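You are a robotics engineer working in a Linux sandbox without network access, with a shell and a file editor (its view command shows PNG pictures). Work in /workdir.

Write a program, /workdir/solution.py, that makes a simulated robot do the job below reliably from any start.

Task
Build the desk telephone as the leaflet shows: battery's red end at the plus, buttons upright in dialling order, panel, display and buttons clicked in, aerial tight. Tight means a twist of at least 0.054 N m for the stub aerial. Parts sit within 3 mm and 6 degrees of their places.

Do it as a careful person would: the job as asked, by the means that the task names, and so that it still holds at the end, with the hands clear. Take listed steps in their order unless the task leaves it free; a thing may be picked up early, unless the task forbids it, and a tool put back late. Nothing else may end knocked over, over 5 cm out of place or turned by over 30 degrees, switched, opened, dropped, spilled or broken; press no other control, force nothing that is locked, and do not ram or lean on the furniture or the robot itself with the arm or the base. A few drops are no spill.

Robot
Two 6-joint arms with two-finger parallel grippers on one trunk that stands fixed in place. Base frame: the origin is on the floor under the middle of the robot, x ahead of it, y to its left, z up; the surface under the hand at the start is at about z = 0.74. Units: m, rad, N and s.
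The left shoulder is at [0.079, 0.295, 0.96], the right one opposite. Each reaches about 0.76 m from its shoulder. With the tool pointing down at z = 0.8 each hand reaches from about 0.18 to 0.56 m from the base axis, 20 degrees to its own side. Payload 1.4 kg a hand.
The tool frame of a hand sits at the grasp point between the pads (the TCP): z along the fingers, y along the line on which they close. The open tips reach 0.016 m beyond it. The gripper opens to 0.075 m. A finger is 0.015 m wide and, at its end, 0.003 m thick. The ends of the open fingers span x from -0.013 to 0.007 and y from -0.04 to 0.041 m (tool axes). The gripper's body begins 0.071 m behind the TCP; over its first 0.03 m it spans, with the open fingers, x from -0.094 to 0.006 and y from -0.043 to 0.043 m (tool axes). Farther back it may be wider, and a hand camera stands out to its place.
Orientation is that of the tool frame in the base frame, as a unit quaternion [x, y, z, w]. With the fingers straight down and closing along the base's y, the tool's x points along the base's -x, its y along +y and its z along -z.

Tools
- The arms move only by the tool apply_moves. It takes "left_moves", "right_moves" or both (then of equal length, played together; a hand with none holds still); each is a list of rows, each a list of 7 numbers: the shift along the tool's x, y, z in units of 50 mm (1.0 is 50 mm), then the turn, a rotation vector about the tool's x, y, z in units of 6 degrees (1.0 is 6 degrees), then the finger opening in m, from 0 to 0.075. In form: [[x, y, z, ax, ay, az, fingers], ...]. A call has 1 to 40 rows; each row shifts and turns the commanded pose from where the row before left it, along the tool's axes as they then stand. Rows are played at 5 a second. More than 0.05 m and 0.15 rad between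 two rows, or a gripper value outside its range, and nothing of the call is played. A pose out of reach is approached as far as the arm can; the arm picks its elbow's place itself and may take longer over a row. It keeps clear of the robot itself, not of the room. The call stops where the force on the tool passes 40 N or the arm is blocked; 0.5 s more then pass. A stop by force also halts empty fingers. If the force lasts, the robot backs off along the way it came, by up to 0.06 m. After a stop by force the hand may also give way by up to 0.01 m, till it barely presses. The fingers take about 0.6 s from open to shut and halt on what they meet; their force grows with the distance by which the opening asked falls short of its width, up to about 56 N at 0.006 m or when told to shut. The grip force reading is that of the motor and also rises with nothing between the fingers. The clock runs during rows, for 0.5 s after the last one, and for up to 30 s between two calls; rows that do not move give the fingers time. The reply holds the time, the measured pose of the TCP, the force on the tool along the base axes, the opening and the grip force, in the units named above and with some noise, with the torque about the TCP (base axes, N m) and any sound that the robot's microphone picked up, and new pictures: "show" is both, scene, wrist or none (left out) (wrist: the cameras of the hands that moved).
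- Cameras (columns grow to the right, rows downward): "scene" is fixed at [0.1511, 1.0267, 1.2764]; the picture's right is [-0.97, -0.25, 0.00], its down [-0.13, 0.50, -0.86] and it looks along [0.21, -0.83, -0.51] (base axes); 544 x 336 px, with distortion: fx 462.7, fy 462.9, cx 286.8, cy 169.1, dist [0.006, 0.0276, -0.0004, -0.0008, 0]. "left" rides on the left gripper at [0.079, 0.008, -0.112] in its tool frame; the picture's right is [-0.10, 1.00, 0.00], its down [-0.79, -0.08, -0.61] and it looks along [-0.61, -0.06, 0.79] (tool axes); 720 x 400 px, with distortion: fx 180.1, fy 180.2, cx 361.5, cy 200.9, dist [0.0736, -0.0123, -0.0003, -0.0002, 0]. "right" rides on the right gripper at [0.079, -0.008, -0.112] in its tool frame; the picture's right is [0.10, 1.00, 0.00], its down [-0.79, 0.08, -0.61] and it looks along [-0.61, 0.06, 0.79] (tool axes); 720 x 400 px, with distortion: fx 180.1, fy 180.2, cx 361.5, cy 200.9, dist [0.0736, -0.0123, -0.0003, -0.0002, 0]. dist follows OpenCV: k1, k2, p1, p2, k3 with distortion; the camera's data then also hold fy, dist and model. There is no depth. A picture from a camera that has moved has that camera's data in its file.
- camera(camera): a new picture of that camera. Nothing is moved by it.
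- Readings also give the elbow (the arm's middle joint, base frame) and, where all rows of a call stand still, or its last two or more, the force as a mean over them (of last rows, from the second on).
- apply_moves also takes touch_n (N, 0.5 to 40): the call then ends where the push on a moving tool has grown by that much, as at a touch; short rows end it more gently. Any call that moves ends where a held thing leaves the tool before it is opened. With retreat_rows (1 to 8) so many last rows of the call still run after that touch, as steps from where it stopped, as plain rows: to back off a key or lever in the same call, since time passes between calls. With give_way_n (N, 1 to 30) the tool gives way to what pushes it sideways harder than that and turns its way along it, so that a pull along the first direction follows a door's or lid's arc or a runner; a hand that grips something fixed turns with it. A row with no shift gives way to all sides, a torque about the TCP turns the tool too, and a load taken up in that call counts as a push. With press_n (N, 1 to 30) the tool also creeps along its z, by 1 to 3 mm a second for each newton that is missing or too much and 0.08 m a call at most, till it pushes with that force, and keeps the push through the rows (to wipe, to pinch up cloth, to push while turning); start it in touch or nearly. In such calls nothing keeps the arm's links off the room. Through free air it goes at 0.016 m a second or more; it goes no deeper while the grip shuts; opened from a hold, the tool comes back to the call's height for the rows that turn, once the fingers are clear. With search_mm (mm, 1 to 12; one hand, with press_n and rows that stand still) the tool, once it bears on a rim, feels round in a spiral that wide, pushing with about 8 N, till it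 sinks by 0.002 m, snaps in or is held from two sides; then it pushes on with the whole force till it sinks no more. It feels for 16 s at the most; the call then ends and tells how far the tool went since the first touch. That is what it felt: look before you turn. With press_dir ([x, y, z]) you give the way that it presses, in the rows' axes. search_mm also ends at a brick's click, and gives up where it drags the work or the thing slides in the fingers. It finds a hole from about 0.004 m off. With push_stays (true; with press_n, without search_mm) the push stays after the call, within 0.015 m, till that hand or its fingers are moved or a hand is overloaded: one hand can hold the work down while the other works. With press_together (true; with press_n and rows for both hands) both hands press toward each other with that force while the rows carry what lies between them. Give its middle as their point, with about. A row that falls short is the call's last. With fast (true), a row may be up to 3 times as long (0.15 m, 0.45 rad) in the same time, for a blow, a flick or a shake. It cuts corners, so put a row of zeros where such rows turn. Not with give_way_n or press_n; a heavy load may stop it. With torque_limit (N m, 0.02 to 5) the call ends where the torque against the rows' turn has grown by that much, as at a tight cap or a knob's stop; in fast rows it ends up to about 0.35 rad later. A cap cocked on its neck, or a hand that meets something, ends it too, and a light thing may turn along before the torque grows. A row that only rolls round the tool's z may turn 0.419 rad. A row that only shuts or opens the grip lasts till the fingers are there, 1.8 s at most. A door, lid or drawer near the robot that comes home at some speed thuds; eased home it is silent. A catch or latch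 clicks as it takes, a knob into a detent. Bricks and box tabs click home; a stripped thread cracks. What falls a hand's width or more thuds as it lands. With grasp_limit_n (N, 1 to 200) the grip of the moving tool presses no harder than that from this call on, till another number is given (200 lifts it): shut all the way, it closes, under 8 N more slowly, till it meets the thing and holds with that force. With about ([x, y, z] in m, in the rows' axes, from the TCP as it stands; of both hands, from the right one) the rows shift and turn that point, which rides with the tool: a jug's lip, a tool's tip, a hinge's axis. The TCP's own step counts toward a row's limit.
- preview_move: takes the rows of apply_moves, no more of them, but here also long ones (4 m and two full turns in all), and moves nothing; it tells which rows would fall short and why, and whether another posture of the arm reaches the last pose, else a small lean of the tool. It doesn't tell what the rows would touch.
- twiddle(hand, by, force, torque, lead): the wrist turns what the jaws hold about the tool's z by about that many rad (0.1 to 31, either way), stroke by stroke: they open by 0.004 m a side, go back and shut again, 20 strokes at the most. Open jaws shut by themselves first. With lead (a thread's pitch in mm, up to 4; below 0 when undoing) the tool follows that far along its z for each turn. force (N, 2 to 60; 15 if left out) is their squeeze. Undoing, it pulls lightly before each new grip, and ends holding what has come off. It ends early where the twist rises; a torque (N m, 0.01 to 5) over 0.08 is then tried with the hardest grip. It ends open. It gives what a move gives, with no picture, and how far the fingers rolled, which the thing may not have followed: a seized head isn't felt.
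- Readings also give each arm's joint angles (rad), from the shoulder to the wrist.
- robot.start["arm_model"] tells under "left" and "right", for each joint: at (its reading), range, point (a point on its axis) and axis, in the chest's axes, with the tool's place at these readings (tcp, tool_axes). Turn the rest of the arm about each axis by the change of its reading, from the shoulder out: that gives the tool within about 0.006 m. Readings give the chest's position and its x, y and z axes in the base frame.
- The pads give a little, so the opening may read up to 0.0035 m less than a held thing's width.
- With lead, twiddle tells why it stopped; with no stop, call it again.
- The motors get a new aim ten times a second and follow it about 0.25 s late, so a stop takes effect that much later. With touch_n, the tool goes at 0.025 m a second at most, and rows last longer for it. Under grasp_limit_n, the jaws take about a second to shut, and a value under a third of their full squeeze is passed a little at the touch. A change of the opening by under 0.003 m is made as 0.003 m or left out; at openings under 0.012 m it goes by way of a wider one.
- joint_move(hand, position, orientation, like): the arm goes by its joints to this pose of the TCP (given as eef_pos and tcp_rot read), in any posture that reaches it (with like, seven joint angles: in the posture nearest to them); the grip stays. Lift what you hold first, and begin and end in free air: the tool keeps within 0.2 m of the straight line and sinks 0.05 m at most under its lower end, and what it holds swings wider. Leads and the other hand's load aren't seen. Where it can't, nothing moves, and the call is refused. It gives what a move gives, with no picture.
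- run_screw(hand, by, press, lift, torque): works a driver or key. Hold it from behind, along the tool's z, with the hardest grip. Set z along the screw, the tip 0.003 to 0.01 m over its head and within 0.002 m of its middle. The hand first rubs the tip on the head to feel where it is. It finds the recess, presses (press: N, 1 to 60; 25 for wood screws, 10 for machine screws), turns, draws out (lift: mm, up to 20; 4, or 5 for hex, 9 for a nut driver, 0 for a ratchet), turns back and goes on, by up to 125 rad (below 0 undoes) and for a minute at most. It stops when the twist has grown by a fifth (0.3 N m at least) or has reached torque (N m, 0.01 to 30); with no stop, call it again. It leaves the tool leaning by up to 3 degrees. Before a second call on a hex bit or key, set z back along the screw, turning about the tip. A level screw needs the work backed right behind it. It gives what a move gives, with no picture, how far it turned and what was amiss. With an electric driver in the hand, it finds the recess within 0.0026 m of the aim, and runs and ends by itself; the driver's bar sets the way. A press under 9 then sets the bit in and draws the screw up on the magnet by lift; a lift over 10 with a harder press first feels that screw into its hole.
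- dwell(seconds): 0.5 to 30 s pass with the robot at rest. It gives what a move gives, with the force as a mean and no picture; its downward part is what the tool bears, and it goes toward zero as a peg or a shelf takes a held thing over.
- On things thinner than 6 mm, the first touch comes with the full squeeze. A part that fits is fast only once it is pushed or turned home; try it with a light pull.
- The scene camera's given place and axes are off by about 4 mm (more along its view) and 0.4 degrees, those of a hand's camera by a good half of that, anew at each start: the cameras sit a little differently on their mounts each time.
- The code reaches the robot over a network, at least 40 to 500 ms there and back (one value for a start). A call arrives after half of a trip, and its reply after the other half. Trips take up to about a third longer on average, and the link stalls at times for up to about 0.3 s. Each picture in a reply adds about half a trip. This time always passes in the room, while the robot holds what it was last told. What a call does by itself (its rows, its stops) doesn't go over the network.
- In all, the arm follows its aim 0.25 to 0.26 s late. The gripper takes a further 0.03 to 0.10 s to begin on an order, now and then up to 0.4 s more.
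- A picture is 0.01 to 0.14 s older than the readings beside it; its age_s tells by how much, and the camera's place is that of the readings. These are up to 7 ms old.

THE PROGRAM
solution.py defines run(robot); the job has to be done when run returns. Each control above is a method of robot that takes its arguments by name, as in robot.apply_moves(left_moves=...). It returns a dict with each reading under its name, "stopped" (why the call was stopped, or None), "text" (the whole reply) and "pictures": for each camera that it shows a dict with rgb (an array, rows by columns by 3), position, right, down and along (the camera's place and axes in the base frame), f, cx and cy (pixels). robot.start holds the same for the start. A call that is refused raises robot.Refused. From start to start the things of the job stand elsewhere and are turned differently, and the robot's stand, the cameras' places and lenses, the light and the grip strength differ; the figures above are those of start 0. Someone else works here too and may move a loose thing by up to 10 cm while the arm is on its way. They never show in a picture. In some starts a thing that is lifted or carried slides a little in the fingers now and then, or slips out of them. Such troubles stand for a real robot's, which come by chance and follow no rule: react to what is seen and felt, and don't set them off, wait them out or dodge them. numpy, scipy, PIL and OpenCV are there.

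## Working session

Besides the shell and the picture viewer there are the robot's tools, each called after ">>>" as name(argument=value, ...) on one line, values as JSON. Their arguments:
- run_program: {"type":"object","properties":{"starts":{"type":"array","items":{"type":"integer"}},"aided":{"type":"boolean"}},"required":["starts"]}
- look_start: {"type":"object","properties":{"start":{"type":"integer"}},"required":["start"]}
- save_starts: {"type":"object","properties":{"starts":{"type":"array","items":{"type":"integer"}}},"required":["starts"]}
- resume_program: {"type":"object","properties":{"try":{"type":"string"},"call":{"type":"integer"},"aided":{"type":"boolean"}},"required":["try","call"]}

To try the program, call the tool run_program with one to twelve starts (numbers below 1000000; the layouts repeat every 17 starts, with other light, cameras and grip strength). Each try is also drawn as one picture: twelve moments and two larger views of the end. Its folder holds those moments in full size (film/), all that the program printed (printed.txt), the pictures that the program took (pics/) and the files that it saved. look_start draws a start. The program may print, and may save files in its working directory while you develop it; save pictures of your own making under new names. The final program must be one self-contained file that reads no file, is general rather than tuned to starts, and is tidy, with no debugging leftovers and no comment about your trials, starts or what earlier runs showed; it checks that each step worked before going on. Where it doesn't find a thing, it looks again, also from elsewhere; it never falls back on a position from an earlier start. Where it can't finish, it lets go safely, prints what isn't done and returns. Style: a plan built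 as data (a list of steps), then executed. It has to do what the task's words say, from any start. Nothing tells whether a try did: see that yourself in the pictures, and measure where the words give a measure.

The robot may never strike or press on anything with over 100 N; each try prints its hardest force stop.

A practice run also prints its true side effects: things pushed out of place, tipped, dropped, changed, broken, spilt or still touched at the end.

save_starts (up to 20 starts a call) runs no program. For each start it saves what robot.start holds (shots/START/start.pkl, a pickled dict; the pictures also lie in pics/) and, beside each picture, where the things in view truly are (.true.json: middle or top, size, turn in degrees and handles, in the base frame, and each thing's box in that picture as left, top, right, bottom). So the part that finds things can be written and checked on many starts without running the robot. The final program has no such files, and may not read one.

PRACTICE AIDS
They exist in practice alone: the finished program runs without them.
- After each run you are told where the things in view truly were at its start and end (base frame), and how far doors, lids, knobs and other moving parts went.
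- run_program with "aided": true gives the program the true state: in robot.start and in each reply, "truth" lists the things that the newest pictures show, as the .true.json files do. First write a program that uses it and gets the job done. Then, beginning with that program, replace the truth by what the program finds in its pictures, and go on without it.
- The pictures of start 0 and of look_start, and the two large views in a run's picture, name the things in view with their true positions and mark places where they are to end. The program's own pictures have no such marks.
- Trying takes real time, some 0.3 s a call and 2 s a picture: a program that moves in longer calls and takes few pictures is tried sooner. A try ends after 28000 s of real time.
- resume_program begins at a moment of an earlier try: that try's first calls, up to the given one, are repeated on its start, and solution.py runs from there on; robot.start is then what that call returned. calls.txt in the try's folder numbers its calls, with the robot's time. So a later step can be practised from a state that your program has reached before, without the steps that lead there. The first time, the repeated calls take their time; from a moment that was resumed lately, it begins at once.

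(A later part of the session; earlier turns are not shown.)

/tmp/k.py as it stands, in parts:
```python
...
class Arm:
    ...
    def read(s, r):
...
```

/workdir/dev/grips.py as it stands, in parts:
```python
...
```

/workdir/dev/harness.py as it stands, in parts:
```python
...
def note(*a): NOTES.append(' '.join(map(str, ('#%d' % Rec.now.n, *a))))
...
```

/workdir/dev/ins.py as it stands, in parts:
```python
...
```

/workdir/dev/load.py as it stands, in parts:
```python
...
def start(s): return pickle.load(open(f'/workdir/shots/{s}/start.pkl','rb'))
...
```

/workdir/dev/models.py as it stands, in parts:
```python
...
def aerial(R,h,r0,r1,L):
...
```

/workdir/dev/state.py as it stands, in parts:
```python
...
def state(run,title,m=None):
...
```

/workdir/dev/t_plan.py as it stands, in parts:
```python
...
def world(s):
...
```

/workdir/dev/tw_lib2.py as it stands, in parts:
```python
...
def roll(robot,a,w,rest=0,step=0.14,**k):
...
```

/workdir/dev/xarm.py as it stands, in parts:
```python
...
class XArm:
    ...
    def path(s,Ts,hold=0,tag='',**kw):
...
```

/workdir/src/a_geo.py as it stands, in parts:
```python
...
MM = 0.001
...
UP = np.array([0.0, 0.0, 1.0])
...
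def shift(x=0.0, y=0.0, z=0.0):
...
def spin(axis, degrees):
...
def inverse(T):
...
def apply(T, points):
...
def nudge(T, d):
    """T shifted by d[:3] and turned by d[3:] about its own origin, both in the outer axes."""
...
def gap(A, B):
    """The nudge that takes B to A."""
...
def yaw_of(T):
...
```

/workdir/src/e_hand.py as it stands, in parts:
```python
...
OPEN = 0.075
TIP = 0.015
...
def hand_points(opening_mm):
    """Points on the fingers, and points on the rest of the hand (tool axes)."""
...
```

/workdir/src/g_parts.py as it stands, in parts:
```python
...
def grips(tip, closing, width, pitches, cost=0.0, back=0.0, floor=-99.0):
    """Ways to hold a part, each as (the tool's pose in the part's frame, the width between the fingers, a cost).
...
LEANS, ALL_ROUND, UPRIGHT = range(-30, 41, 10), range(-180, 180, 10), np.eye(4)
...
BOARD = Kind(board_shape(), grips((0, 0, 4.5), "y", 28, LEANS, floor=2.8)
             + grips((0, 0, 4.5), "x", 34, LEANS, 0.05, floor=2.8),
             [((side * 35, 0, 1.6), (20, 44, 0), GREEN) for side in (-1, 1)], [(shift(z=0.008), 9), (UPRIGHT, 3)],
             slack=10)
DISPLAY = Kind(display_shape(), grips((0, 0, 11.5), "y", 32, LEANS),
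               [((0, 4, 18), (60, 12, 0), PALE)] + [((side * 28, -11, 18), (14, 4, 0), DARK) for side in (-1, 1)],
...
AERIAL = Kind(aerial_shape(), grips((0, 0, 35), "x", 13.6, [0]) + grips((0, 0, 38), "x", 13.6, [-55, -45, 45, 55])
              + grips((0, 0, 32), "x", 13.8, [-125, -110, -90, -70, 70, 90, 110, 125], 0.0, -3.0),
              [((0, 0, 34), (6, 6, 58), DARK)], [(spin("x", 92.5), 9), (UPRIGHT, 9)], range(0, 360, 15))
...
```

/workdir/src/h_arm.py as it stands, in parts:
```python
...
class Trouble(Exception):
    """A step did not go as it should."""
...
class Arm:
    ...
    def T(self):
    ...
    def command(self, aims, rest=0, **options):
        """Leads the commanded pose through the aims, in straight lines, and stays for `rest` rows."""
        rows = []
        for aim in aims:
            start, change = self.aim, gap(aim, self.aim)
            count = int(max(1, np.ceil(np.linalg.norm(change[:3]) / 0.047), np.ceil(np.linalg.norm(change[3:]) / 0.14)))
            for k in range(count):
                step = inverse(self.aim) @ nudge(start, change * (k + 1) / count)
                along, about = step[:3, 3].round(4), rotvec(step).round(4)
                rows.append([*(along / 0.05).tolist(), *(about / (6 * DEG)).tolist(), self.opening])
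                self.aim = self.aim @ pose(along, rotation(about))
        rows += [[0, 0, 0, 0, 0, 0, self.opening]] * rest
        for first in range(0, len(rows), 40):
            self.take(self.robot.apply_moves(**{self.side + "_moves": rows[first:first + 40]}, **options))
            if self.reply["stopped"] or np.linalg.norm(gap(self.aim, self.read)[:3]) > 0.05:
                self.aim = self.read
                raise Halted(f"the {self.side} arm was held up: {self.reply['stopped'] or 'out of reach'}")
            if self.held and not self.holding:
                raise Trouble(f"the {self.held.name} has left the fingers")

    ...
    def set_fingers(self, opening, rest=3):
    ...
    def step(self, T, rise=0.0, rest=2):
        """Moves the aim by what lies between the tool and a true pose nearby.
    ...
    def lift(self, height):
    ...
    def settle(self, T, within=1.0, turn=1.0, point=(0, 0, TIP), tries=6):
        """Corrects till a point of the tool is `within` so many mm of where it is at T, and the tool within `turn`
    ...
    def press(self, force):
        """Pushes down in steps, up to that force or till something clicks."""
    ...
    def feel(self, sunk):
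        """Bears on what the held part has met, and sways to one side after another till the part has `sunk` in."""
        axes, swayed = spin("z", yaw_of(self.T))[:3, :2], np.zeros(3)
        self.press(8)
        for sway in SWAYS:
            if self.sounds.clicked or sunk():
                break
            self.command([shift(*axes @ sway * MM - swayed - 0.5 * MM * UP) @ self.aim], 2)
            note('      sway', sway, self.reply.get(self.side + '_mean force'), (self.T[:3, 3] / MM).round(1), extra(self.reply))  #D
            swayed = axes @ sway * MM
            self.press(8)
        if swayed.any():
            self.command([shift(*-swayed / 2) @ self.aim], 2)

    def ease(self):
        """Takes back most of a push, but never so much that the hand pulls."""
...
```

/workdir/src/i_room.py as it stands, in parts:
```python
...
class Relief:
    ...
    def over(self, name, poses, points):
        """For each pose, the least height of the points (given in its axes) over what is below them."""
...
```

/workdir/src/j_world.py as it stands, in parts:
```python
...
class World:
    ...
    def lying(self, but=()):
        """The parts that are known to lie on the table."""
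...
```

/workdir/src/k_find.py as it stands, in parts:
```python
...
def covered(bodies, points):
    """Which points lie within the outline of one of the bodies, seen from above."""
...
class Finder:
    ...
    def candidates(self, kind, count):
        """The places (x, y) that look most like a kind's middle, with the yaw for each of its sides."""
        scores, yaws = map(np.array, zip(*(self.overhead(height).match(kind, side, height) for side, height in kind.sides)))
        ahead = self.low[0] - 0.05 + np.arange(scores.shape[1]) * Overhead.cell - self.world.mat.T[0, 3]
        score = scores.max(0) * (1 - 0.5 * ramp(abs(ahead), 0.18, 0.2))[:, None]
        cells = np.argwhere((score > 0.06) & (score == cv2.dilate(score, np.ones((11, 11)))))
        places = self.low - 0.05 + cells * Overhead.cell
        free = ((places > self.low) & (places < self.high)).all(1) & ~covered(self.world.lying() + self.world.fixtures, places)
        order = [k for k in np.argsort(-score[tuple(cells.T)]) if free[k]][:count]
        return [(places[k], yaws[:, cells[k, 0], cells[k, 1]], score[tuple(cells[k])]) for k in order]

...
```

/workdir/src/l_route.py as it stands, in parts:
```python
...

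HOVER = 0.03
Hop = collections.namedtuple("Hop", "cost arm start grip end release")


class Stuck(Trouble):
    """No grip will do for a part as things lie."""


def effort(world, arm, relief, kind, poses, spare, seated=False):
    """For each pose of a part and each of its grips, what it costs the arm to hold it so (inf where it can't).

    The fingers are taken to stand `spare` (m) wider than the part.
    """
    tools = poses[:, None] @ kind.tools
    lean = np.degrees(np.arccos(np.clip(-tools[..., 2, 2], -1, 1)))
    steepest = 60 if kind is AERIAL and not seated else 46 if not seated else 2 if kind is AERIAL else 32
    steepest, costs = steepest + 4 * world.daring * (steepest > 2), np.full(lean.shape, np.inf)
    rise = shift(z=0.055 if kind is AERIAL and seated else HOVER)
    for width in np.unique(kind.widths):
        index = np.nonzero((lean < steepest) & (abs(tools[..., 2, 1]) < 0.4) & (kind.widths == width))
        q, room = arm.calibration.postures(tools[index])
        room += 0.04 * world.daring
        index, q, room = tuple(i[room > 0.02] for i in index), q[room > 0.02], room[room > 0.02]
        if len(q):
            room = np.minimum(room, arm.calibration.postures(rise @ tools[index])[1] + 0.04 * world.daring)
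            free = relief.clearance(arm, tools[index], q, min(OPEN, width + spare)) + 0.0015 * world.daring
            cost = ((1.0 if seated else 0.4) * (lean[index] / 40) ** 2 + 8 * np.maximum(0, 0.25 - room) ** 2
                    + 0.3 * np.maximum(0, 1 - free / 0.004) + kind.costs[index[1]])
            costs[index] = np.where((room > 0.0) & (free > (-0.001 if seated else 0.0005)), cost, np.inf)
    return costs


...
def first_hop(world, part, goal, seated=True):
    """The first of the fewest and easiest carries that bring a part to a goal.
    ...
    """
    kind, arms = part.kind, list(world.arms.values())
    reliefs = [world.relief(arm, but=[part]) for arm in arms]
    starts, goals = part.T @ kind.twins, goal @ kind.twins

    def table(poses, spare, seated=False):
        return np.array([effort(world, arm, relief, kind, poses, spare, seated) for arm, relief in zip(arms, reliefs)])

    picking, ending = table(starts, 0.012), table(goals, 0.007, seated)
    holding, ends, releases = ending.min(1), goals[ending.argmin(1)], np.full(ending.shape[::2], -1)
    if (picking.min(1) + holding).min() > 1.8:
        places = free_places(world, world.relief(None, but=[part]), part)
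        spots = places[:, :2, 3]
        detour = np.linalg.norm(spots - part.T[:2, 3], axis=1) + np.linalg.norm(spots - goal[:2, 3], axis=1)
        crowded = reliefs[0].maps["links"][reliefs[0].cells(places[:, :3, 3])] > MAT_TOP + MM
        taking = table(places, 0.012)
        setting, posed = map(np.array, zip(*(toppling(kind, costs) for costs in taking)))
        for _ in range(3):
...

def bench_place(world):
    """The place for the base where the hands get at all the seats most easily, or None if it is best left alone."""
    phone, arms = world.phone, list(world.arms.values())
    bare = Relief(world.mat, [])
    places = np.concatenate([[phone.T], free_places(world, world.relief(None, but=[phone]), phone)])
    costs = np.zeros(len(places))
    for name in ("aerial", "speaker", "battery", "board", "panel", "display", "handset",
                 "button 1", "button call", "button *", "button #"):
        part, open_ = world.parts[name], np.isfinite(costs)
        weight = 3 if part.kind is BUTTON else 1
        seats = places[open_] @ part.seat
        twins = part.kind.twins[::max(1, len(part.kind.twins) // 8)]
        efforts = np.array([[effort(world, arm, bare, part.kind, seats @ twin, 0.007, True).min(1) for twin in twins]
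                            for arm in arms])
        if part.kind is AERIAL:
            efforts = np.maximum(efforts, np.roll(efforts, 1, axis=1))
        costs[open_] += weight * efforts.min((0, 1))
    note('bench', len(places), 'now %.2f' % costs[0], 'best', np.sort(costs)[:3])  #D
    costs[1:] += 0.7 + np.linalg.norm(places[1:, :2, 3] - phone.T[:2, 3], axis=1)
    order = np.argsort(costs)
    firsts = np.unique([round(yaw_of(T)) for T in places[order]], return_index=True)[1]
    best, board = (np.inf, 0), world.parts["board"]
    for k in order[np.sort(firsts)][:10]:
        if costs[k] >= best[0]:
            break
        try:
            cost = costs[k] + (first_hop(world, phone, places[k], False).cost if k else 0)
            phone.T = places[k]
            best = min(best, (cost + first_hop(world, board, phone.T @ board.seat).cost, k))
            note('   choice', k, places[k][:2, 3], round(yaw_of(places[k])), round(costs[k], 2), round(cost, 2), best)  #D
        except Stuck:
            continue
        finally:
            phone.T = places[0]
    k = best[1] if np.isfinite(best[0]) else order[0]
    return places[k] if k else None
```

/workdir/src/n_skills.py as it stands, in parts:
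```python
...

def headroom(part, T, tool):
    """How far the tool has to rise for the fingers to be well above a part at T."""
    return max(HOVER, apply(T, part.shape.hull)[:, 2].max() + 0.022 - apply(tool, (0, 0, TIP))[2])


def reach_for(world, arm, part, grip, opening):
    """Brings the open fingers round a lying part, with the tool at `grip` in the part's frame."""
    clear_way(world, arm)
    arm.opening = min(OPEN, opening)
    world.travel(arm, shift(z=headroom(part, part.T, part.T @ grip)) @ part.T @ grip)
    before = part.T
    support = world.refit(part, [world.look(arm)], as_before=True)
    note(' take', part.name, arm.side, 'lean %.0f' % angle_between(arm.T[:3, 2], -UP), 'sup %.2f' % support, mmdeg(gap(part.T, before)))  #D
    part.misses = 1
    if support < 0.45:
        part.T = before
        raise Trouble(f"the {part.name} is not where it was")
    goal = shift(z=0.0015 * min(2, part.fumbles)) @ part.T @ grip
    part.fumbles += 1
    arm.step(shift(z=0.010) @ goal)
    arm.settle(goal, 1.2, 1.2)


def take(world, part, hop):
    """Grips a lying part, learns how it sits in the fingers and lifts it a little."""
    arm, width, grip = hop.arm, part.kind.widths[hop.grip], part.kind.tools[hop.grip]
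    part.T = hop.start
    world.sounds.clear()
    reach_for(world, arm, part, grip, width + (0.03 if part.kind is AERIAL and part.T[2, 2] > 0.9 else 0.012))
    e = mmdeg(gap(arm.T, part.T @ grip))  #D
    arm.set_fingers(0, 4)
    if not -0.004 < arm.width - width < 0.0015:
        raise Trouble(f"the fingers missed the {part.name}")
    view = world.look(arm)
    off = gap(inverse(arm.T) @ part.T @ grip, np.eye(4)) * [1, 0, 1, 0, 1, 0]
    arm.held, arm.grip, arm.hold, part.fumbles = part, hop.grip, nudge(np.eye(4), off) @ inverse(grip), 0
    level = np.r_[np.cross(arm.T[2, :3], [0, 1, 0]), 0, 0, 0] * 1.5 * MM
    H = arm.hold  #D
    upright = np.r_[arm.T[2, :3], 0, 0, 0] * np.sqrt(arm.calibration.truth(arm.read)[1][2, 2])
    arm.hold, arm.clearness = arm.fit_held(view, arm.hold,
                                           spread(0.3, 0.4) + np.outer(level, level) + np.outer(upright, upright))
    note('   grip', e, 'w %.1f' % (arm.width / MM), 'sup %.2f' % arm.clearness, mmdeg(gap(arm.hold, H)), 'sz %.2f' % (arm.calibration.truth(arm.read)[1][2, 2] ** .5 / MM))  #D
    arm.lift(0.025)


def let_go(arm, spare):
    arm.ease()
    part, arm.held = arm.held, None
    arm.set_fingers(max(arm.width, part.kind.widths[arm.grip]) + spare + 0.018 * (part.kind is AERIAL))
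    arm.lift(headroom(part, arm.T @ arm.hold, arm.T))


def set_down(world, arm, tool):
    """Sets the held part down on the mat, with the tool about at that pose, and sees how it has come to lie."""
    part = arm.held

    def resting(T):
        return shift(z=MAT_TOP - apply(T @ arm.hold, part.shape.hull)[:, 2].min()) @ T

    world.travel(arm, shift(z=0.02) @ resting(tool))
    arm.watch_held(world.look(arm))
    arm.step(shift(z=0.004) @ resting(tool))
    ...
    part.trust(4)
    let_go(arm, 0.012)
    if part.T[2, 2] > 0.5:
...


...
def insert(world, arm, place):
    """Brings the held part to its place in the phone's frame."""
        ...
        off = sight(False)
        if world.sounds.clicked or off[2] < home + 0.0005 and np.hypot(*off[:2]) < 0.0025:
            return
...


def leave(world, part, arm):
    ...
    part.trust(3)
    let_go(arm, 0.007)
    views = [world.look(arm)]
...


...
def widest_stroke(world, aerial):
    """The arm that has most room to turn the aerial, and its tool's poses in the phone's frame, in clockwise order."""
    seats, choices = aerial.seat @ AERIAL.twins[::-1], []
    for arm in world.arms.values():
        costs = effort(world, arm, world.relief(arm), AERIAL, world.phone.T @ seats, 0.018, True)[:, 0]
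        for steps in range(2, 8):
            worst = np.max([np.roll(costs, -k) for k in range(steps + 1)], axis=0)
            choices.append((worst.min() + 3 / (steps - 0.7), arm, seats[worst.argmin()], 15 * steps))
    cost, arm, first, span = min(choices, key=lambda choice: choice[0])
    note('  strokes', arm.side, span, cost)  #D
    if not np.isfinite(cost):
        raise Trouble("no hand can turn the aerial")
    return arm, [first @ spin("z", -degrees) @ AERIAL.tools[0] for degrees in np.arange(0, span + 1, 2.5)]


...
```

```bash
cd /workdir; dev/save.sh >/dev/null 2>&1; python - <<'E'
import re
def sub(f,a,b,n=1):
    s=open('src/'+f).read(); assert s.count(a)>=1,(f,a); assert n!=1 or s.count(a)==1,(f,a,s.count(a)); open('src/'+f,'w').write(s.replace(a,b))
# arm
sub('h_arm.py','''            if self.reply["stopped"] or np.linalg.norm(gap(self.aim, self.read)[:3]) > 0.05:
''','''            short = first + 40 >= len(rows) and np.linalg.norm(gap(self.aim, self.read)[:3]) > 0.05
            if self.reply["stopped"] or short:
''')
sub('h_arm.py','''            self.command([shift(*axes @ sway * MM - swayed - 0.5 * MM * UP) @ self.aim], 2)
''','''            self.command([shift(*axes @ sway * MM - swayed + (self.push - 7) / 2500 * UP) @ self.aim], 2)
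''')
sub('h_arm.py','''            swayed = axes @ sway * MM
            self.press(8)
''','''            swayed = axes @ sway * MM
            self.press(7)
''')
# parts
sub('g_parts.py','grips((0, 0, 11.5), "y", 32, LEANS),','grips((0, 0, 12.5), "y", 32, LEANS, floor=11.7),')
# finder
sub('k_find.py','''        free = ((places > self.low) & (places < self.high)).all(1) & ~covered(self.world.lying() + self.world.fixtures, places)
''','''        taken = self.world.lying() + self.world.fixtures * (kind is not BOARD)
        free = ((places > self.low) & (places < self.high)).all(1) & ~covered(taken, places)
''')
# route
sub('l_route.py','''    rise = shift(z=0.055 if kind is AERIAL and seated else HOVER)
''','''    rise = shift(z=0.055 / (1 + world.daring) if kind is AERIAL and seated else HOVER)
''')
sub('l_route.py','''class Stuck(Trouble):
    """No grip will do for a part as things lie."""
''','''class Stuck(Trouble):
    """No grip will do for a part as it lies."""
''')
sub('l_route.py','''    picking, ending = table(starts, 0.012), table(goals, 0.007, seated)
''','''    picking, ending = table(starts, 0.012), table(goals, 0.004, seated)
    if not np.isfinite(ending.min()):
        raise Trouble(f"no hand gets at the place for the {part.name}")
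''')
sub('l_route.py','''def bench_place(world):''','''def stroke_efforts(world, arm, relief, seats):
    """For strokes of each of the `SPANS`, each pose of the aerial's seat and each of its twins, taken clockwise: what
    it costs the arm to turn the aerial on from there."""
    poses = (seats[:, None] @ AERIAL.twins[::-1]).reshape(-1, 4, 4)
    costs = effort(world, arm, relief, AERIAL, poses, 0.018, True)[:, 0].reshape(len(seats), -1)
    return np.array([np.max([np.roll(costs, -k, axis=1) for k in range(span // 15 + 1)], axis=0) + 45 / (span - 10)
                     for span in SPANS])


def bench_place(world):''')
sub('l_route.py','''HOVER = 0.03
''','''HOVER = 0.03
SPANS = range(30, 106, 15)
''')
sub('l_route.py','''    costs = np.zeros(len(places))
    for name in ("aerial", "speaker", "battery", "board", "panel", "display", "handset",
                 "button 1", "button call", "button *", "button #"):
''','''    costs = np.min([stroke_efforts(world, arm, bare, places @ world.parts["aerial"].seat)[1:].min((0, 2))
                    for arm in arms], axis=0)
    for name in ("speaker", "battery", "board", "panel", "display", "handset",
                 "button 1", "button call", "button *", "button #"):
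''')
sub('l_route.py','''seats @ twin, 0.007, True).min(1) for twin in twins]
                            for arm in arms])
        if part.kind is AERIAL:
            efforts = np.maximum(efforts, np.roll(efforts, 1, axis=1))
''','''seats @ twin, 0.004, True).min(1) for twin in twins]
                            for arm in arms])
''')
sub('l_route.py','''        except Stuck:
            continue
''','''        except Trouble:
            continue
''')
# skills
sub('n_skills.py','''def headroom(part, T, tool):
    """How far the tool has to rise for the fingers to be well above a part at T."""
    return max(HOVER, apply(T, part.shape.hull)[:, 2].max() + 0.022 - apply(tool, (0, 0, TIP))[2])
''','''def overlap_of(part, T, tool):
    """How far the fingers reach down past the top of a part at T."""
    return apply(T, part.shape.hull)[:, 2].max() - apply(tool, hand_points(0)[0])[:, 2].min()


def headroom(part, T, tool):
    """How far the tool has to rise for the fingers to be well above a part at T."""
    return max(HOVER, overlap_of(part, T, tool) + 0.02)


def roomy(world, arm, tool, opening):
    """An opening of the fingers, widened as far as they have room at that pose of the tool."""
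    relief = world.relief(arm)
    free = np.array([relief.over("fine", tool[None], hand_points(round(opening / MM) + more)[0])[0]
                     for more in range(0, 17, 4)])
    steps = np.argmin(np.r_[free > min(free[0] - 0.0002, 0.002), False])
    return min(OPEN, opening + 0.004 * max(steps - 2, 0))
''')
sub('n_skills.py','''    arm.opening = min(OPEN, opening)
    world.travel''','''    arm.opening = roomy(world, arm, part.T @ grip, opening)
    world.travel''')
sub('n_skills.py','''    goal = shift(z=0.0015 * min(2, part.fumbles)) @ part.T @ grip
    part.fumbles += 1
    arm.step(shift(z=0.010) @ goal)
    arm.settle(goal, 1.2, 1.2)
''','''    goal = shift(z=0.0015 * (part.fumbles % 2)) @ part.T @ grip
    part.fumbles += 1
    above = shift(z=overlap_of(part, part.T, goal) + 0.002) @ goal
    arm.step(above)
    arm.settle(above, 2.0, 1.2)
    arm.step(goal)
    arm.settle(goal, 1.3, 1.5)
''')
sub('n_skills.py','''    arm.held, arm.grip, arm.hold, part.fumbles = part, hop.grip, nudge(np.eye(4), off) @ inverse(grip), 0
''','''    arm.held, arm.grip, arm.hold = part, hop.grip, nudge(np.eye(4), off) @ inverse(grip)
''')
sub('n_skills.py','''    arm.lift(0.025)


def let_go(arm, spare):
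    arm.ease()
    part, arm.held = arm.held, None
    arm.set_fingers(max(arm.width, part.kind.widths[arm.grip]) + spare + 0.018 * (part.kind is AERIAL))
    arm.lift(headroom(part, arm.T @ arm.hold, arm.T))
''','''    if arm.clearness < 0.36 and part.fumbles < 3:
        let_go(world, arm, 0.012)
        raise Trouble(f"the {part.name} sits badly in the fingers")
    part.fumbles = 0
    arm.lift(0.025)


def let_go(world, arm, spare):
    part = arm.held
    opening = max(arm.width, part.kind.widths[arm.grip]) + spare + 0.018 * (part.kind is AERIAL)
    opening = roomy(world, arm, arm.T, opening)
    arm.ease()
    arm.held = None
    arm.set_fingers(opening)
    arm.lift(headroom(part, arm.T @ arm.hold, arm.T))
''')
sub('n_skills.py','    let_go(arm, 0.012)','    let_go(world, arm, 0.012)')
sub('n_skills.py','let_go(arm, 0.007)','let_go(world, arm, 0.007)',2)
sub('n_skills.py','np.hypot(*off[:2]) < 0.0025','np.hypot(*off[:2]) < 0.0045')
sub('n_skills.py','''    seats, choices = aerial.seat @ AERIAL.twins[::-1], []
    for arm in world.arms.values():
        costs = effort(world, arm, world.relief(arm), AERIAL, world.phone.T @ seats, 0.018, True)[:, 0]
        for steps in range(2, 8):
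            worst = np.max([np.roll(costs, -k) for k in range(steps + 1)], axis=0)
            choices.append((worst.min() + 3 / (steps - 0.7), arm, seats[worst.argmin()], 15 * steps))
    cost, arm, first, span = min(choices, key=lambda choice: choice[0])
    note('  strokes', arm.side, span, cost)  #D
    if not np.isfinite(cost):
        raise Trouble("no hand can turn the aerial")
    return arm, [first @ spin("z", -degrees) @ AERIAL.tools[0] for degrees in np.arange(0, span + 1, 2.5)]
''','''    arms, seats = list(world.arms.values()), (world.phone.T @ aerial.seat)[None]
    costs = np.array([stroke_efforts(world, arm, world.relief(arm), seats)[:, 0] for arm in arms])
    if not np.isfinite(costs.min()):
        raise Trouble("no hand can turn the aerial")
    a, span, twin = np.unravel_index(costs.argmin(), costs.shape)
    note('  strokes', arms[a].side, SPANS[span], costs.min())  #D
    first = aerial.seat @ AERIAL.twins[::-1][twin]
    return arms[a], [first @ spin("z", -degrees) @ AERIAL.tools[0] for degrees in np.arange(0, SPANS[span] + 1, 2.5)]
''')
E
sed -i 's/for more in range(0, 17, 4)\])/for more in range(0, 21, 4)])/' src/n_skills.py
dev/mk.sh; cat > /tmp/t.py <<'E'
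import sys,time; sys.path.insert(0,'/workdir/dev')
from state import *
m,W=state('033_start110','hands clear'); g=m.__dict__; globals().update({k:v for k,v in g.items() if k[0]!='_' and k not in('run','main')})
for W.daring in (0,1,2):
    try: widest_stroke(W,W.parts['aerial'])
    except Trouble as e: print(e)
m,W=state('033_start109','handset',m); h=W.parts['handset']; print(first_hop(W,h,W.phone.T@h.seat)[::3])
for s in range(109,115):
    m,W=state('033_start%d'%s,'base',m); t=time.time(); m.note=lambda *a:None; T=bench_place(W); print(s,W.phone.T[:2,3],yaw_of(W.phone.T),T is not None and (T[:2,3],yaw_of(T)),time.time()-t)
    for n,p in W.parts.items():
        if n in('base','button 1','button 2'): continue
        if n.startswith('button') and n[-1] not in '345': continue
        try: hop=first_hop(W,p,(W.phone.T if T is None else T)@p.seat); w=p.kind.widths[hop.grip]; print(n,round((roomy(W,hop.arm,hop.start@p.kind.tools[hop.grip],w+.012)-w)/MM),end='; ')
        except Trouble as e: print(e,end='; ')
    print()
E
OMP_NUM_THREADS=1 python /tmp/t.py
```

```text
no hand can turn the aerial
  strokes right 30 2.4738816867498383
  strokes right 45 1.7651070785714382
(np.float64(0.5701370530725502), np.int64(13))
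109 [0.47 0.02] -90.02911721357594 (array([ 0.44, -0.01]), np.float64(-135.0)) 6.6766908168792725
speaker 28; battery 28; no hand gets at the place for the board; panel 28; display 28; aerial 28; handset 28; button 3 28; button 4 12; button 5 28; 
110 [ 0.45 -0.03] -175.87714648575434 False 2.7615091800689697
speaker 28; battery 12; board 28; panel 28; no way is open to move the display; aerial 28; handset 28; button 3 28; button 4 28; button 5 28; 
111 [0.4  0.01] -174.46288562371552 (array([0.42, 0.04]), np.float64(165.0)) 5.20191764831543
speaker 12; no hand gets at the place for the battery; board 28; panel 28; no way is open to move the display; aerial 28; handset 28; button 3 28; button 4 28; button 5 28; 
112 [0.54 0.12] -155.6342275509251 (array([0.48, 0.15]), np.float64(180.0)) 7.053400754928589
speaker 28; battery 28; board 28; panel 28; display 28; aerial 12; handset 28; button 3 28; button 4 28; button 5 28; 
113 [0.42 0.03] -90.02751922774746 (array([0.39, 0.03]), np.float64(-120.00000000000001)) 5.1012232303619385
speaker 28; no hand gets at the place for the battery; board 28; panel 28; display 28; aerial 28; handset 28; button 3 28; button 4 28; button 5 28; 
114 [0.56 0.09] -0.9558155869174894 (array([0.5 , 0.08]), np.float64(180.0)) 8.849712133407593
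speaker 28; no hand gets at the place for the battery; no hand gets at the place for the board; panel 28; display 28; aerial 28; no way is open to move the handset; button 3 28; button 4 28; button 5 28; 
```

>>> run_program(starts=[115,116,117,118,120,121])

```text
start 115: the program ran to its end; ended at 2365 s after 1060 calls; force stops 0; side effects: none; picture: runs/034_start115/film.png
truly, at the start (base frame, m): telephone base middle [0.381, 0.049, 0.758], turned 90.0 degrees; phone cell pack middle [0.349, 0.463, 0.751], turned -146.0 degrees; round loudspeaker middle [0.261, 0.201, 0.753], turned 6.0 degrees; main circuit board middle [0.548, -0.175, 0.759], turned -90.0 degrees; cordless handset middle [0.478, 0.464, 0.762], turned 134.0 degrees; keypad panel middle [0.415, 0.23, 0.758], turned -90.0 degrees; display unit middle [0.546, -0.364, 0.755], turned -174.0 degrees; number one button middle [0.308, -0.286, 0.754], turned -94.0 degrees; number two button middle [0.412, -0.182, 0.754], turned -86.0 degrees; number three button middle [0.308, -0.182, 0.754], turned -91.0 degrees; number four button middle [0.412, -0.286, 0.754], turned -89.0 degrees; number five button middle [0.377, -0.211, 0.753], turned -104.0 degrees; number six button middle [0.463, -0.099, 0.753], turned 167.0 degrees; call button middle [0.341, -0.113, 0.753], turned -74.0 degrees; number seven button middle [0.434, -0.229, 0.753], turned -69.0 degrees; number eight button middle [0.261, -0.09, 0.753], turned -58.0 degrees
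truly, at the end (base frame, m): telephone base middle [0.384, 0.066, 0.758], turned 87.0 degrees; cordless handset middle [0.381, 0.0, 0.78], turned 87.0 degrees; keypad panel middle [0.386, 0.095, 0.778], turned 87.0 degrees; display unit middle [0.325, 0.085, 0.789], turned 87.0 degrees; number one button middle [0.369, 0.046, 0.781], turned 87.0 degrees; number two button middle [0.371, 0.078, 0.781], turned 88.0 degrees; number three button middle [0.373, 0.11, 0.781], turned 87.0 degrees; number four button middle [0.396, 0.044, 0.781], turned 87.0 degrees; number five button middle [0.398, 0.076, 0.781], turned 87.0 degrees; number six button middle [0.4, 0.108, 0.781], turned 86.0 degrees; call button middle [0.375, 0.142, 0.781], turned 87.0 degrees; number seven button middle [0.423, 0.043, 0.781], turned 87.0 degrees; number eight button middle [0.425, 0.075, 0.781], turned 87.0 degrees; number nine button middle [0.427, 0.107, 0.781], turned 87.0 degrees; star button middle [0.45, 0.041, 0.781], turned 87.0 degrees; number zero button middle [0.452, 0.073, 0.781], turned 87.0 degrees
Trouble on the way to fit the panel: the panel has not stayed in its seat.
Trouble on the way to fit the panel: the panel does not click in.
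Trouble on the way to fit the panel: the panel has not stayed in its seat.
The telephone is built.
calls 1060 cpu 202 MB 817

start 116: the program ran to its end; ended at 1580 s after 776 calls; force stops 0; side effects: none; picture: runs/034_start116/film.png
truly, at the start (base frame, m): telephone base middle [0.415, -0.02, 0.758], turned -90.0 degrees; phone cell pack middle [0.262, 0.241, 0.752], turned 52.0 degrees; round loudspeaker middle [0.262, 0.149, 0.753], turned 30.0 degrees; main circuit board middle [0.548, -0.225, 0.759], turned -90.0 degrees; cordless handset middle [0.415, 0.298, 0.764], turned -90.0 degrees; keypad panel middle [0.415, 0.18, 0.758], turned -90.0 degrees; display unit middle [0.4, -0.428, 0.755], turned 118.0 degrees; number one button middle [0.308, -0.336, 0.754], turned -94.0 degrees; number two button middle [0.412, -0.232, 0.754], turned -86.0 degrees; number three button middle [0.308, -0.232, 0.754], turned -91.0 degrees; number four button middle [0.407, -0.352, 0.753], turned 25.0 degrees; number five button middle [0.342, -0.221, 0.753], turned 27.0 degrees; number six button middle [0.458, -0.149, 0.753], turned -53.0 degrees; call button middle [0.341, -0.175, 0.753], turned 89.0 degrees; number seven button middle [0.441, -0.268, 0.753], turned 139.0 degrees; number eight button middle [0.303, -0.142, 0.753], turned -112.0 degrees
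truly, at the end (base frame, m): telephone base middle [0.397, -0.035, 0.758], turned -151.0 degrees; cordless handset middle [0.455, -0.003, 0.78], turned -151.0 degrees; keypad panel middle [0.371, -0.049, 0.778], turned -151.0 degrees; display unit middle [0.413, -0.094, 0.789], turned -151.0 degrees; number one button middle [0.422, -0.037, 0.781], turned -152.0 degrees; number two button middle [0.394, -0.052, 0.781], turned -151.0 degrees; number three button middle [0.366, -0.068, 0.781], turned -151.0 degrees; number four button middle [0.409, -0.013, 0.781], turned -151.0 degrees; number five button middle [0.381, -0.029, 0.781], turned -151.0 degrees; number six button middle [0.353, -0.044, 0.781], turned -151.0 degrees; call button middle [0.338, -0.084, 0.781], turned -150.0 degrees; number seven button middle [0.395, 0.01, 0.781], turned -151.0 degrees; number eight button middle [0.368, -0.005, 0.781], turned -151.0 degrees; number nine button middle [0.34, -0.021, 0.781], turned -152.0 degrees; star button middle [0.382, 0.034, 0.781], turned -152.0 degrees; number zero button middle [0.354, 0.018, 0.781], turned -151.0 degrees
The telephone is built.
calls 776 cpu 162 MB 819

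start 117: the program ran to its end; ended at 1861 s after 921 calls; force stops 0; side effects: none; picture: runs/034_start117/film.png
truly, at the start (base frame, m): telephone base middle [0.579, 0.117, 0.758], turned 0.0 degrees; phone cell pack middle [0.376, 0.539, 0.752], turned -13.0 degrees; round loudspeaker middle [0.391, 0.45, 0.753], turned -89.0 degrees; main circuit board middle [0.65, -0.077, 0.759], turned -90.0 degrees; cordless handset middle [0.516, 0.445, 0.764], turned -90.0 degrees; keypad panel middle [0.517, 0.327, 0.758], turned -90.0 degrees; display unit middle [0.619, -0.264, 0.755], turned 52.0 degrees; number one button middle [0.41, -0.189, 0.754], turned -94.0 degrees; number two button middle [0.514, -0.085, 0.754], turned -86.0 degrees; number three button middle [0.41, -0.085, 0.754], turned -91.0 degrees; number four button middle [0.484, -0.202, 0.753], turned -50.0 degrees; number five button middle [0.444, -0.073, 0.753], turned -77.0 degrees; number six button middle [0.566, -0.033, 0.754], turned -82.0 degrees; call button middle [0.462, -0.033, 0.754], turned -87.0 degrees; number seven button middle [0.515, -0.155, 0.753], turned 164.0 degrees; number eight button middle [0.394, 0.051, 0.753], turned -78.0 degrees
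truly, at the end (base frame, m): telephone base middle [0.514, 0.153, 0.758], turned 180.0 degrees; cordless handset middle [0.58, 0.152, 0.78], turned 180.0 degrees; keypad panel middle [0.485, 0.153, 0.778], turned 180.0 degrees; display unit middle [0.499, 0.093, 0.789], turned 180.0 degrees; number one button middle [0.535, 0.139, 0.781], turned 180.0 degrees; number two button middle [0.503, 0.139, 0.781], turned -180.0 degrees; number three button middle [0.471, 0.139, 0.781], turned 180.0 degrees; number four button middle [0.535, 0.166, 0.781], turned 180.0 degrees; number five button middle [0.503, 0.166, 0.781], turned -180.0 degrees; number six button middle [0.471, 0.166, 0.781], turned 180.0 degrees; call button middle [0.439, 0.139, 0.781], turned 178.0 degrees; number seven button middle [0.535, 0.193, 0.781], turned 179.0 degrees; number eight button middle [0.503, 0.193, 0.781], turned 179.0 degrees; number nine button middle [0.471, 0.193, 0.781], turned 180.0 degrees; star button middle [0.536, 0.22, 0.781], turned 180.0 degrees; number zero button middle [0.504, 0.22, 0.781], turned -180.0 degrees
The telephone is built.
calls 921 cpu 176 MB 743

start 118: the program ran to its end; ended at 2041 s after 917 calls; force stops 0; side effects: none; picture: runs/034_start118/film.png
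truly, at the start (base frame, m): telephone base middle [0.577, -0.048, 0.758], turned 94.0 degrees; phone cell pack middle [0.563, 0.42, 0.75], turned -3.0 degrees; round loudspeaker middle [0.395, 0.308, 0.753], turned -19.0 degrees; main circuit board middle [0.648, -0.225, 0.759], turned -90.0 degrees; cordless handset middle [0.515, 0.298, 0.764], turned -90.0 degrees; keypad panel middle [0.515, 0.18, 0.758], turned -90.0 degrees; display unit middle [0.624, -0.439, 0.755], turned 141.0 degrees; number one button middle [0.408, -0.336, 0.754], turned -94.0 degrees; number two button middle [0.549, -0.234, 0.753], turned 129.0 degrees; number three button middle [0.379, -0.243, 0.753], turned -11.0 degrees; number four button middle [0.546, -0.319, 0.753], turned 165.0 degrees; number five button middle [0.46, -0.232, 0.754], turned -97.0 degrees; number six button middle [0.564, -0.194, 0.753], turned -79.0 degrees; call button middle [0.46, -0.18, 0.754], turned -87.0 degrees; number seven button middle [0.488, -0.294, 0.753], turned -86.0 degrees; number eight button middle [0.376, -0.096, 0.753], turned 140.0 degrees
truly, at the end (base frame, m): telephone base middle [0.468, -0.007, 0.758], turned 162.0 degrees; cordless handset middle [0.532, -0.027, 0.78], turned 162.0 degrees; keypad panel middle [0.441, 0.002, 0.778], turned 162.0 degrees; display unit middle [0.435, -0.059, 0.789], turned 162.0 degrees; number one button middle [0.484, -0.027, 0.781], turned 162.0 degrees; number two button middle [0.454, -0.017, 0.781], turned 162.0 degrees; number three button middle [0.423, -0.007, 0.781], turned 161.0 degrees; number four button middle [0.492, -0.001, 0.781], turned 162.0 degrees; number five button middle [0.462, 0.009, 0.781], turned 161.0 degrees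; number six button middle [0.432, 0.019, 0.781], turned 161.0 degrees; call button middle [0.393, 0.003, 0.781], turned 162.0 degrees; number seven button middle [0.501, 0.025, 0.781], turned 162.0 degrees; number eight button middle [0.47, 0.035, 0.781], turned 162.0 degrees; number nine button middle [0.44, 0.045, 0.781], turned 161.0 degrees; star button middle [0.509, 0.05, 0.781], turned 161.0 degrees; number zero button middle [0.479, 0.06, 0.781], turned 162.0 degrees
Trouble on the way to fit button 0: the right arm was held up: out of reach.
The telephone is built.
calls 917 cpu 178 MB 763

start 120: the program ran to its end; ended at 2249 s after 991 calls; force stops 0; side effects: none; picture: runs/034_start120/film.png
truly, at the start (base frame, m): telephone base middle [0.515, 0.08, 0.758], turned -90.0 degrees; phone cell pack middle [0.389, 0.358, 0.752], turned -96.0 degrees; round loudspeaker middle [0.45, 0.416, 0.753], turned 118.0 degrees; main circuit board middle [0.648, -0.125, 0.759], turned -90.0 degrees; cordless handset middle [0.587, 0.402, 0.764], turned -96.0 degrees; keypad panel middle [0.515, 0.28, 0.758], turned -90.0 degrees; display unit middle [0.413, -0.329, 0.755], turned 43.0 degrees; number one button middle [0.395, -0.244, 0.753], turned -166.0 degrees; number two button middle [0.512, -0.132, 0.754], turned -86.0 degrees; number three button middle [0.376, -0.12, 0.753], turned 81.0 degrees; number four button middle [0.496, -0.263, 0.753], turned 172.0 degrees; number five button middle [0.46, -0.132, 0.754], turned -97.0 degrees; number six button middle [0.565, -0.041, 0.753], turned 99.0 degrees; call button middle [0.46, -0.08, 0.754], turned -87.0 degrees; number seven button middle [0.532, -0.187, 0.753],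 turned -42.0 degrees; number eight button middle [0.361, -0.008, 0.753], turned -33.0 degrees
truly, at the end (base frame, m): telephone base middle [0.446, 0.107, 0.758], turned 172.0 degrees; cordless handset middle [0.512, 0.098, 0.78], turned 172.0 degrees; keypad panel middle [0.418, 0.112, 0.778], turned 172.0 degrees; display unit middle [0.423, 0.05, 0.789], turned 172.0 degrees; number one button middle [0.465, 0.09, 0.781], turned 171.0 degrees; number two button middle [0.434, 0.095, 0.781], turned 171.0 degrees; number three button middle [0.402, 0.1, 0.781], turned 170.0 degrees; number four button middle [0.469, 0.117, 0.781], turned 172.0 degrees; number five button middle [0.437, 0.122, 0.781], turned 171.0 degrees; number six button middle [0.406, 0.127, 0.781], turned 172.0 degrees; call button middle [0.37, 0.105, 0.781], turned 172.0 degrees; number seven button middle [0.473, 0.144, 0.781], turned 171.0 degrees; number eight button middle [0.441, 0.149, 0.781], turned 172.0 degrees; number nine button middle [0.41, 0.153, 0.781], turned 171.0 degrees; star button middle [0.477, 0.171, 0.781], turned 172.0 degrees; number zero button middle [0.445, 0.175, 0.781], turned 172.0 degrees
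Trouble on the way to set the base in place: the left arm was held up: stopped in row 1 (left hand): the held thing left the tool; the commanded pose is now the measured one.
Looking for the base.
The telephone is built.
calls 991 cpu 180 MB 742

start 121: the program ran to its end; ended at 1944 s after 877 calls; force stops 0; side effects: none; picture: runs/034_start121/film.png
truly, at the start (base frame, m): telephone base middle [0.465, -0.02, 0.758], turned -90.0 degrees; phone cell pack middle [0.364, 0.308, 0.752], turned -77.0 degrees; round loudspeaker middle [0.325, 0.38, 0.753], turned -3.0 degrees; main circuit board middle [0.598, -0.225, 0.759], turned -90.0 degrees; cordless handset middle [0.505, 0.387, 0.764], turned 72.0 degrees; keypad panel middle [0.465, 0.18, 0.758], turned -90.0 degrees; display unit middle [0.445, -0.392, 0.755], turned -179.0 degrees; number one button middle [0.332, -0.33, 0.753], turned 50.0 degrees; number two button middle [0.478, -0.233, 0.753], turned 171.0 degrees; number three button middle [0.373, -0.252, 0.753], turned 176.0 degrees; number four button middle [0.448, -0.318, 0.753], turned -178.0 degrees; number five button middle [0.41, -0.232, 0.754], turned -97.0 degrees; number six button middle [0.5, -0.155, 0.753], turned 7.0 degrees; call button middle [0.393, -0.161, 0.753], turned 106.0 degrees; number seven button middle [0.462, -0.284, 0.754], turned -96.0 degrees; number eight button middle [0.317, -0.157, 0.753], turned 28.0 degrees
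truly, at the end (base frame, m): telephone base middle [0.414, -0.044, 0.758], turned -170.0 degrees; cordless handset middle [0.479, -0.034, 0.78], turned 10.0 degrees; keypad panel middle [0.385, -0.049, 0.778], turned -170.0 degrees; display unit middle [0.409, -0.106, 0.789], turned -170.0 degrees; number one button middle [0.437, -0.054, 0.781], turned -171.0 degrees; number two button middle [0.405, -0.06, 0.781], turned -171.0 degrees; number three button middle [0.373, -0.065, 0.781], turned -170.0 degrees; number four button middle [0.432, -0.028, 0.781], turned -171.0 degrees; number five button middle [0.401, -0.033, 0.781], turned -170.0 degrees; number six button middle [0.369, -0.039, 0.781], turned -171.0 degrees; call button middle [0.342, -0.071, 0.781], turned -171.0 degrees; number seven button middle [0.428, -0.001, 0.781], turned -170.0 degrees; number eight button middle [0.396, -0.007, 0.781], turned -170.0 degrees; number nine button middle [0.364, -0.012, 0.781], turned -170.0 degrees; star button middle [0.423, 0.025, 0.781], turned -171.0 degrees; number zero button middle [0.391, 0.02, 0.781], turned -171.0 degrees
Trouble on the way to fit button #: the right arm was held up: out of reach.
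Trouble on the way to stand the aerial on its stud: the right arm was held up: out of reach.
The telephone is built.
calls 877 cpu 185 MB 770
```

```bash
cd /workdir; for s in 115 116 117 118 120 121; do echo $s $(grep " stroke " runs/034_start$s/notes.txt | tail -4 | awk '{print $3,$4"|"}') $(grep strokes runs/034_start$s/notes.txt); done; grep -n TROUBLE runs/034*/notes.txt | cut -c1-140; python dev/ins.py 034 | grep -v "^  *1[12][0-9] #.* 1 \["; python dev/grips.py 034
```

```text
115 0.81 18.9| 0.01 18.9| 0.01 19.0| 0.01 19.0| #909 strokes left 105 0.47379592661987935
116 0.57 18.8| 0.02 18.8| 0.02 18.8| 0.04 18.9| #666 strokes right 105 0.4737033835065007
117 0.75 18.8| 0.01 18.8| 0.01 18.8| 0.02 18.9| #810 strokes left 105 0.48924504417205356
118 0.76 18.9| 0.02 18.9| 0.04 18.9| 0.03 19.0| #786 strokes right 105 0.4736998961010039
120 0.80 19.0| 0.02 19.0| 0.04 19.1| 0.02 19.1| #879 strokes left 105 0.4800606213028029
121 0.75 18.9| 0.04 19.0| 0.04 19.0| 0.03 19.0| #760 strokes right 105 0.473719000946553
runs/034_start115/notes.txt:148:#136 TROUBLE fit the panel the panel has not stayed in its seat
runs/034_start115/notes.txt:191:#190 TROUBLE fit the panel the panel does not click in
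runs/034_start115/notes.txt:218:#218 TROUBLE fit the panel the panel has not stayed in its seat
runs/034_start118/notes.txt:572:#666 TROUBLE fit button 0 the right arm was held up: out of reach
runs/034_start120/notes.txt:63:#39 TROUBLE set the base in place the left arm was held up: stopped in row 1 (left hand): the held thing left
runs/034_start121/notes.txt:595:#642 TROUBLE fit button # the right arm was held up: out of reach
runs/034_start121/notes.txt:637:#698 TROUBLE stand the aerial on its stud the right arm was held up: out of reach
speaker 7 repeat 1
   mean [ 0.5  0.8  1.   0.  -0.1 -0.1] sd [1.  1.4 3.1 0.5 0.3 0.3]
      120 #91 2 [-0.1  1.1 -0.2] [-0.2  0.1  0.   0.6 -0.2  0. ]
battery 6 repeat 0
   mean [-0.  -0.1  0.3 -0.3  0.5 -0.1] sd [0.6 0.3 1.1 0.6 1.7 0.3]
board 6 repeat 0
   mean [ 0.   0.  -0.2  0.  -0.2 -0. ] sd [0.3 0.2 0.5 0.2 0.3 0.2]
panel 10 repeat 1
   mean [-0.1  1.4  1.   0.1 -0.2 -0.3] sd [1.1 1.8 0.7 0.4 0.3 0.1]
      116 #151 2 [-2.   2.4  1.9] [-0.4  0.2  0.3  0.1 -0.  -0.3]
display 6 repeat 0
   mean [-0.3 -0.2  0.7 -0.2 -0.  -0.1] sd [0.4 0.2 0.4 0.2 0.6 0.2]
button 82 repeat 4
   mean [ 0.1  0.2  0.3  1.3 -0.1  0. ] sd [0.5 1.2 2.3 6.5 1.6 0.3]
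      120 #478 2 [-0.4 -1.2  3.8] [-0.4 -0.9  4.3  0.  -0.2  0. ]
      120 #486 3 [-0.8 -1.3  3.6] [-0.6 -0.9  4.2 -0.6 -0.   0.1]
      120 #497 4 [-0.2  0.5  3.3] [ 0.2  0.8  4.9 -0.  -0.4  0.1]
      120 #509 5 [-0.3 -1.6  3. ] [-1.1  0.1  2.7 -0.1  0.2  0.3]
aerial 7 repeat 1
   mean [-0.2 -0.   2.2 -0.1  0.2  0.3] sd [0.4 0.8 1.4 0.5 0.3 0.5]
      121 #756 2 [-0.2 -0.3  1.2] [ 0.1  0.1  1.6 -0.3  0.   0.4]
handset 6 repeat 0
   mean [ 0.5  0.   0.6  0.  -0.   0.1] sd [0.3 0.5 0.6 0.2 0.2 0.3]
speaker 6 calls 4.3 err mean [ 0.15 -0.27 -0.4 ] sd [0.55 0.54 0.68] max [1.  1.2 1.1] sup [0.51 0.57 0.6  0.75] fit [ 0.18  0.02 -0.03] [0.28 0.07 0.16]
battery 6 calls 4.5 err mean [-0.03  0.02 -0.1 ] sd [0.53 0.41 0.75] max [0.8 0.7 1.3] sup [0.53 0.59 0.64 0.7 ] fit [ 0.08 -0.07  0.17] [0.21 0.24 0.3 ]
board 10 calls 5.1 err mean [-0.07 -0.18  0.18] sd [0.53 0.43 0.58] max [0.9 0.8 1.7] sup [0.62 0.67 0.69 0.72] fit [-0.2  -0.04 -0.06] [0.29 0.09 0.44]
panel 9 calls 4.9 err mean [ 0.   -0.11  0.06] sd [0.57 0.57 0.54] max [1.1 1.  0.9] sup [0.49 0.5  0.5  0.51] fit [-0.01 -0.03 -0.06] [0.2  0.12 0.26]
display 9 calls 4.8 err mean [-0.03 -0.3   0.  ] sd [0.48 0.6  0.44] max [0.9 1.1 0.6] sup [0.68 0.79 0.79 0.79] fit [ 0.17  0.   -0.22] [0.25 0.07 0.46]
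button 147 calls 4.5 err mean [0.08 0.07 0.12] sd [0.53 0.46 0.77] max [1.2 1.2 2.2] sup [0.37 0.4  0.4  0.4 ] fit [-0.24 -0.01  0.11] [0.77 0.09 0.29]
aerial 16 calls 4.8 err mean [ 0.05 -0.01  0.01] sd [0.61 0.52 0.91] max [1.4 1.  2.2] sup [0.45 0.55 0.63 0.63] fit [-0.33 -0.11  0.11] [0.37 0.19 0.12]
handset 7 calls 4.6 err mean [-0.27  0.14 -0.34] sd [0.62 0.65 0.85] max [1.1 0.9 1.8] sup [0.58 0.58 0.61 0.67] fit [-0.3   0.06 -0.07] [0.48 0.12 0.17]
base 6 calls 5.2 err mean [ 0.27  0.03 -0.  ] sd [0.5  0.42 0.76] max [1.2 0.8 1.2] sup [0.74 0.76 0.79 0.79] fit [ 0.25  0.02 -0.03] [0.1  0.11 0.2 ]
```

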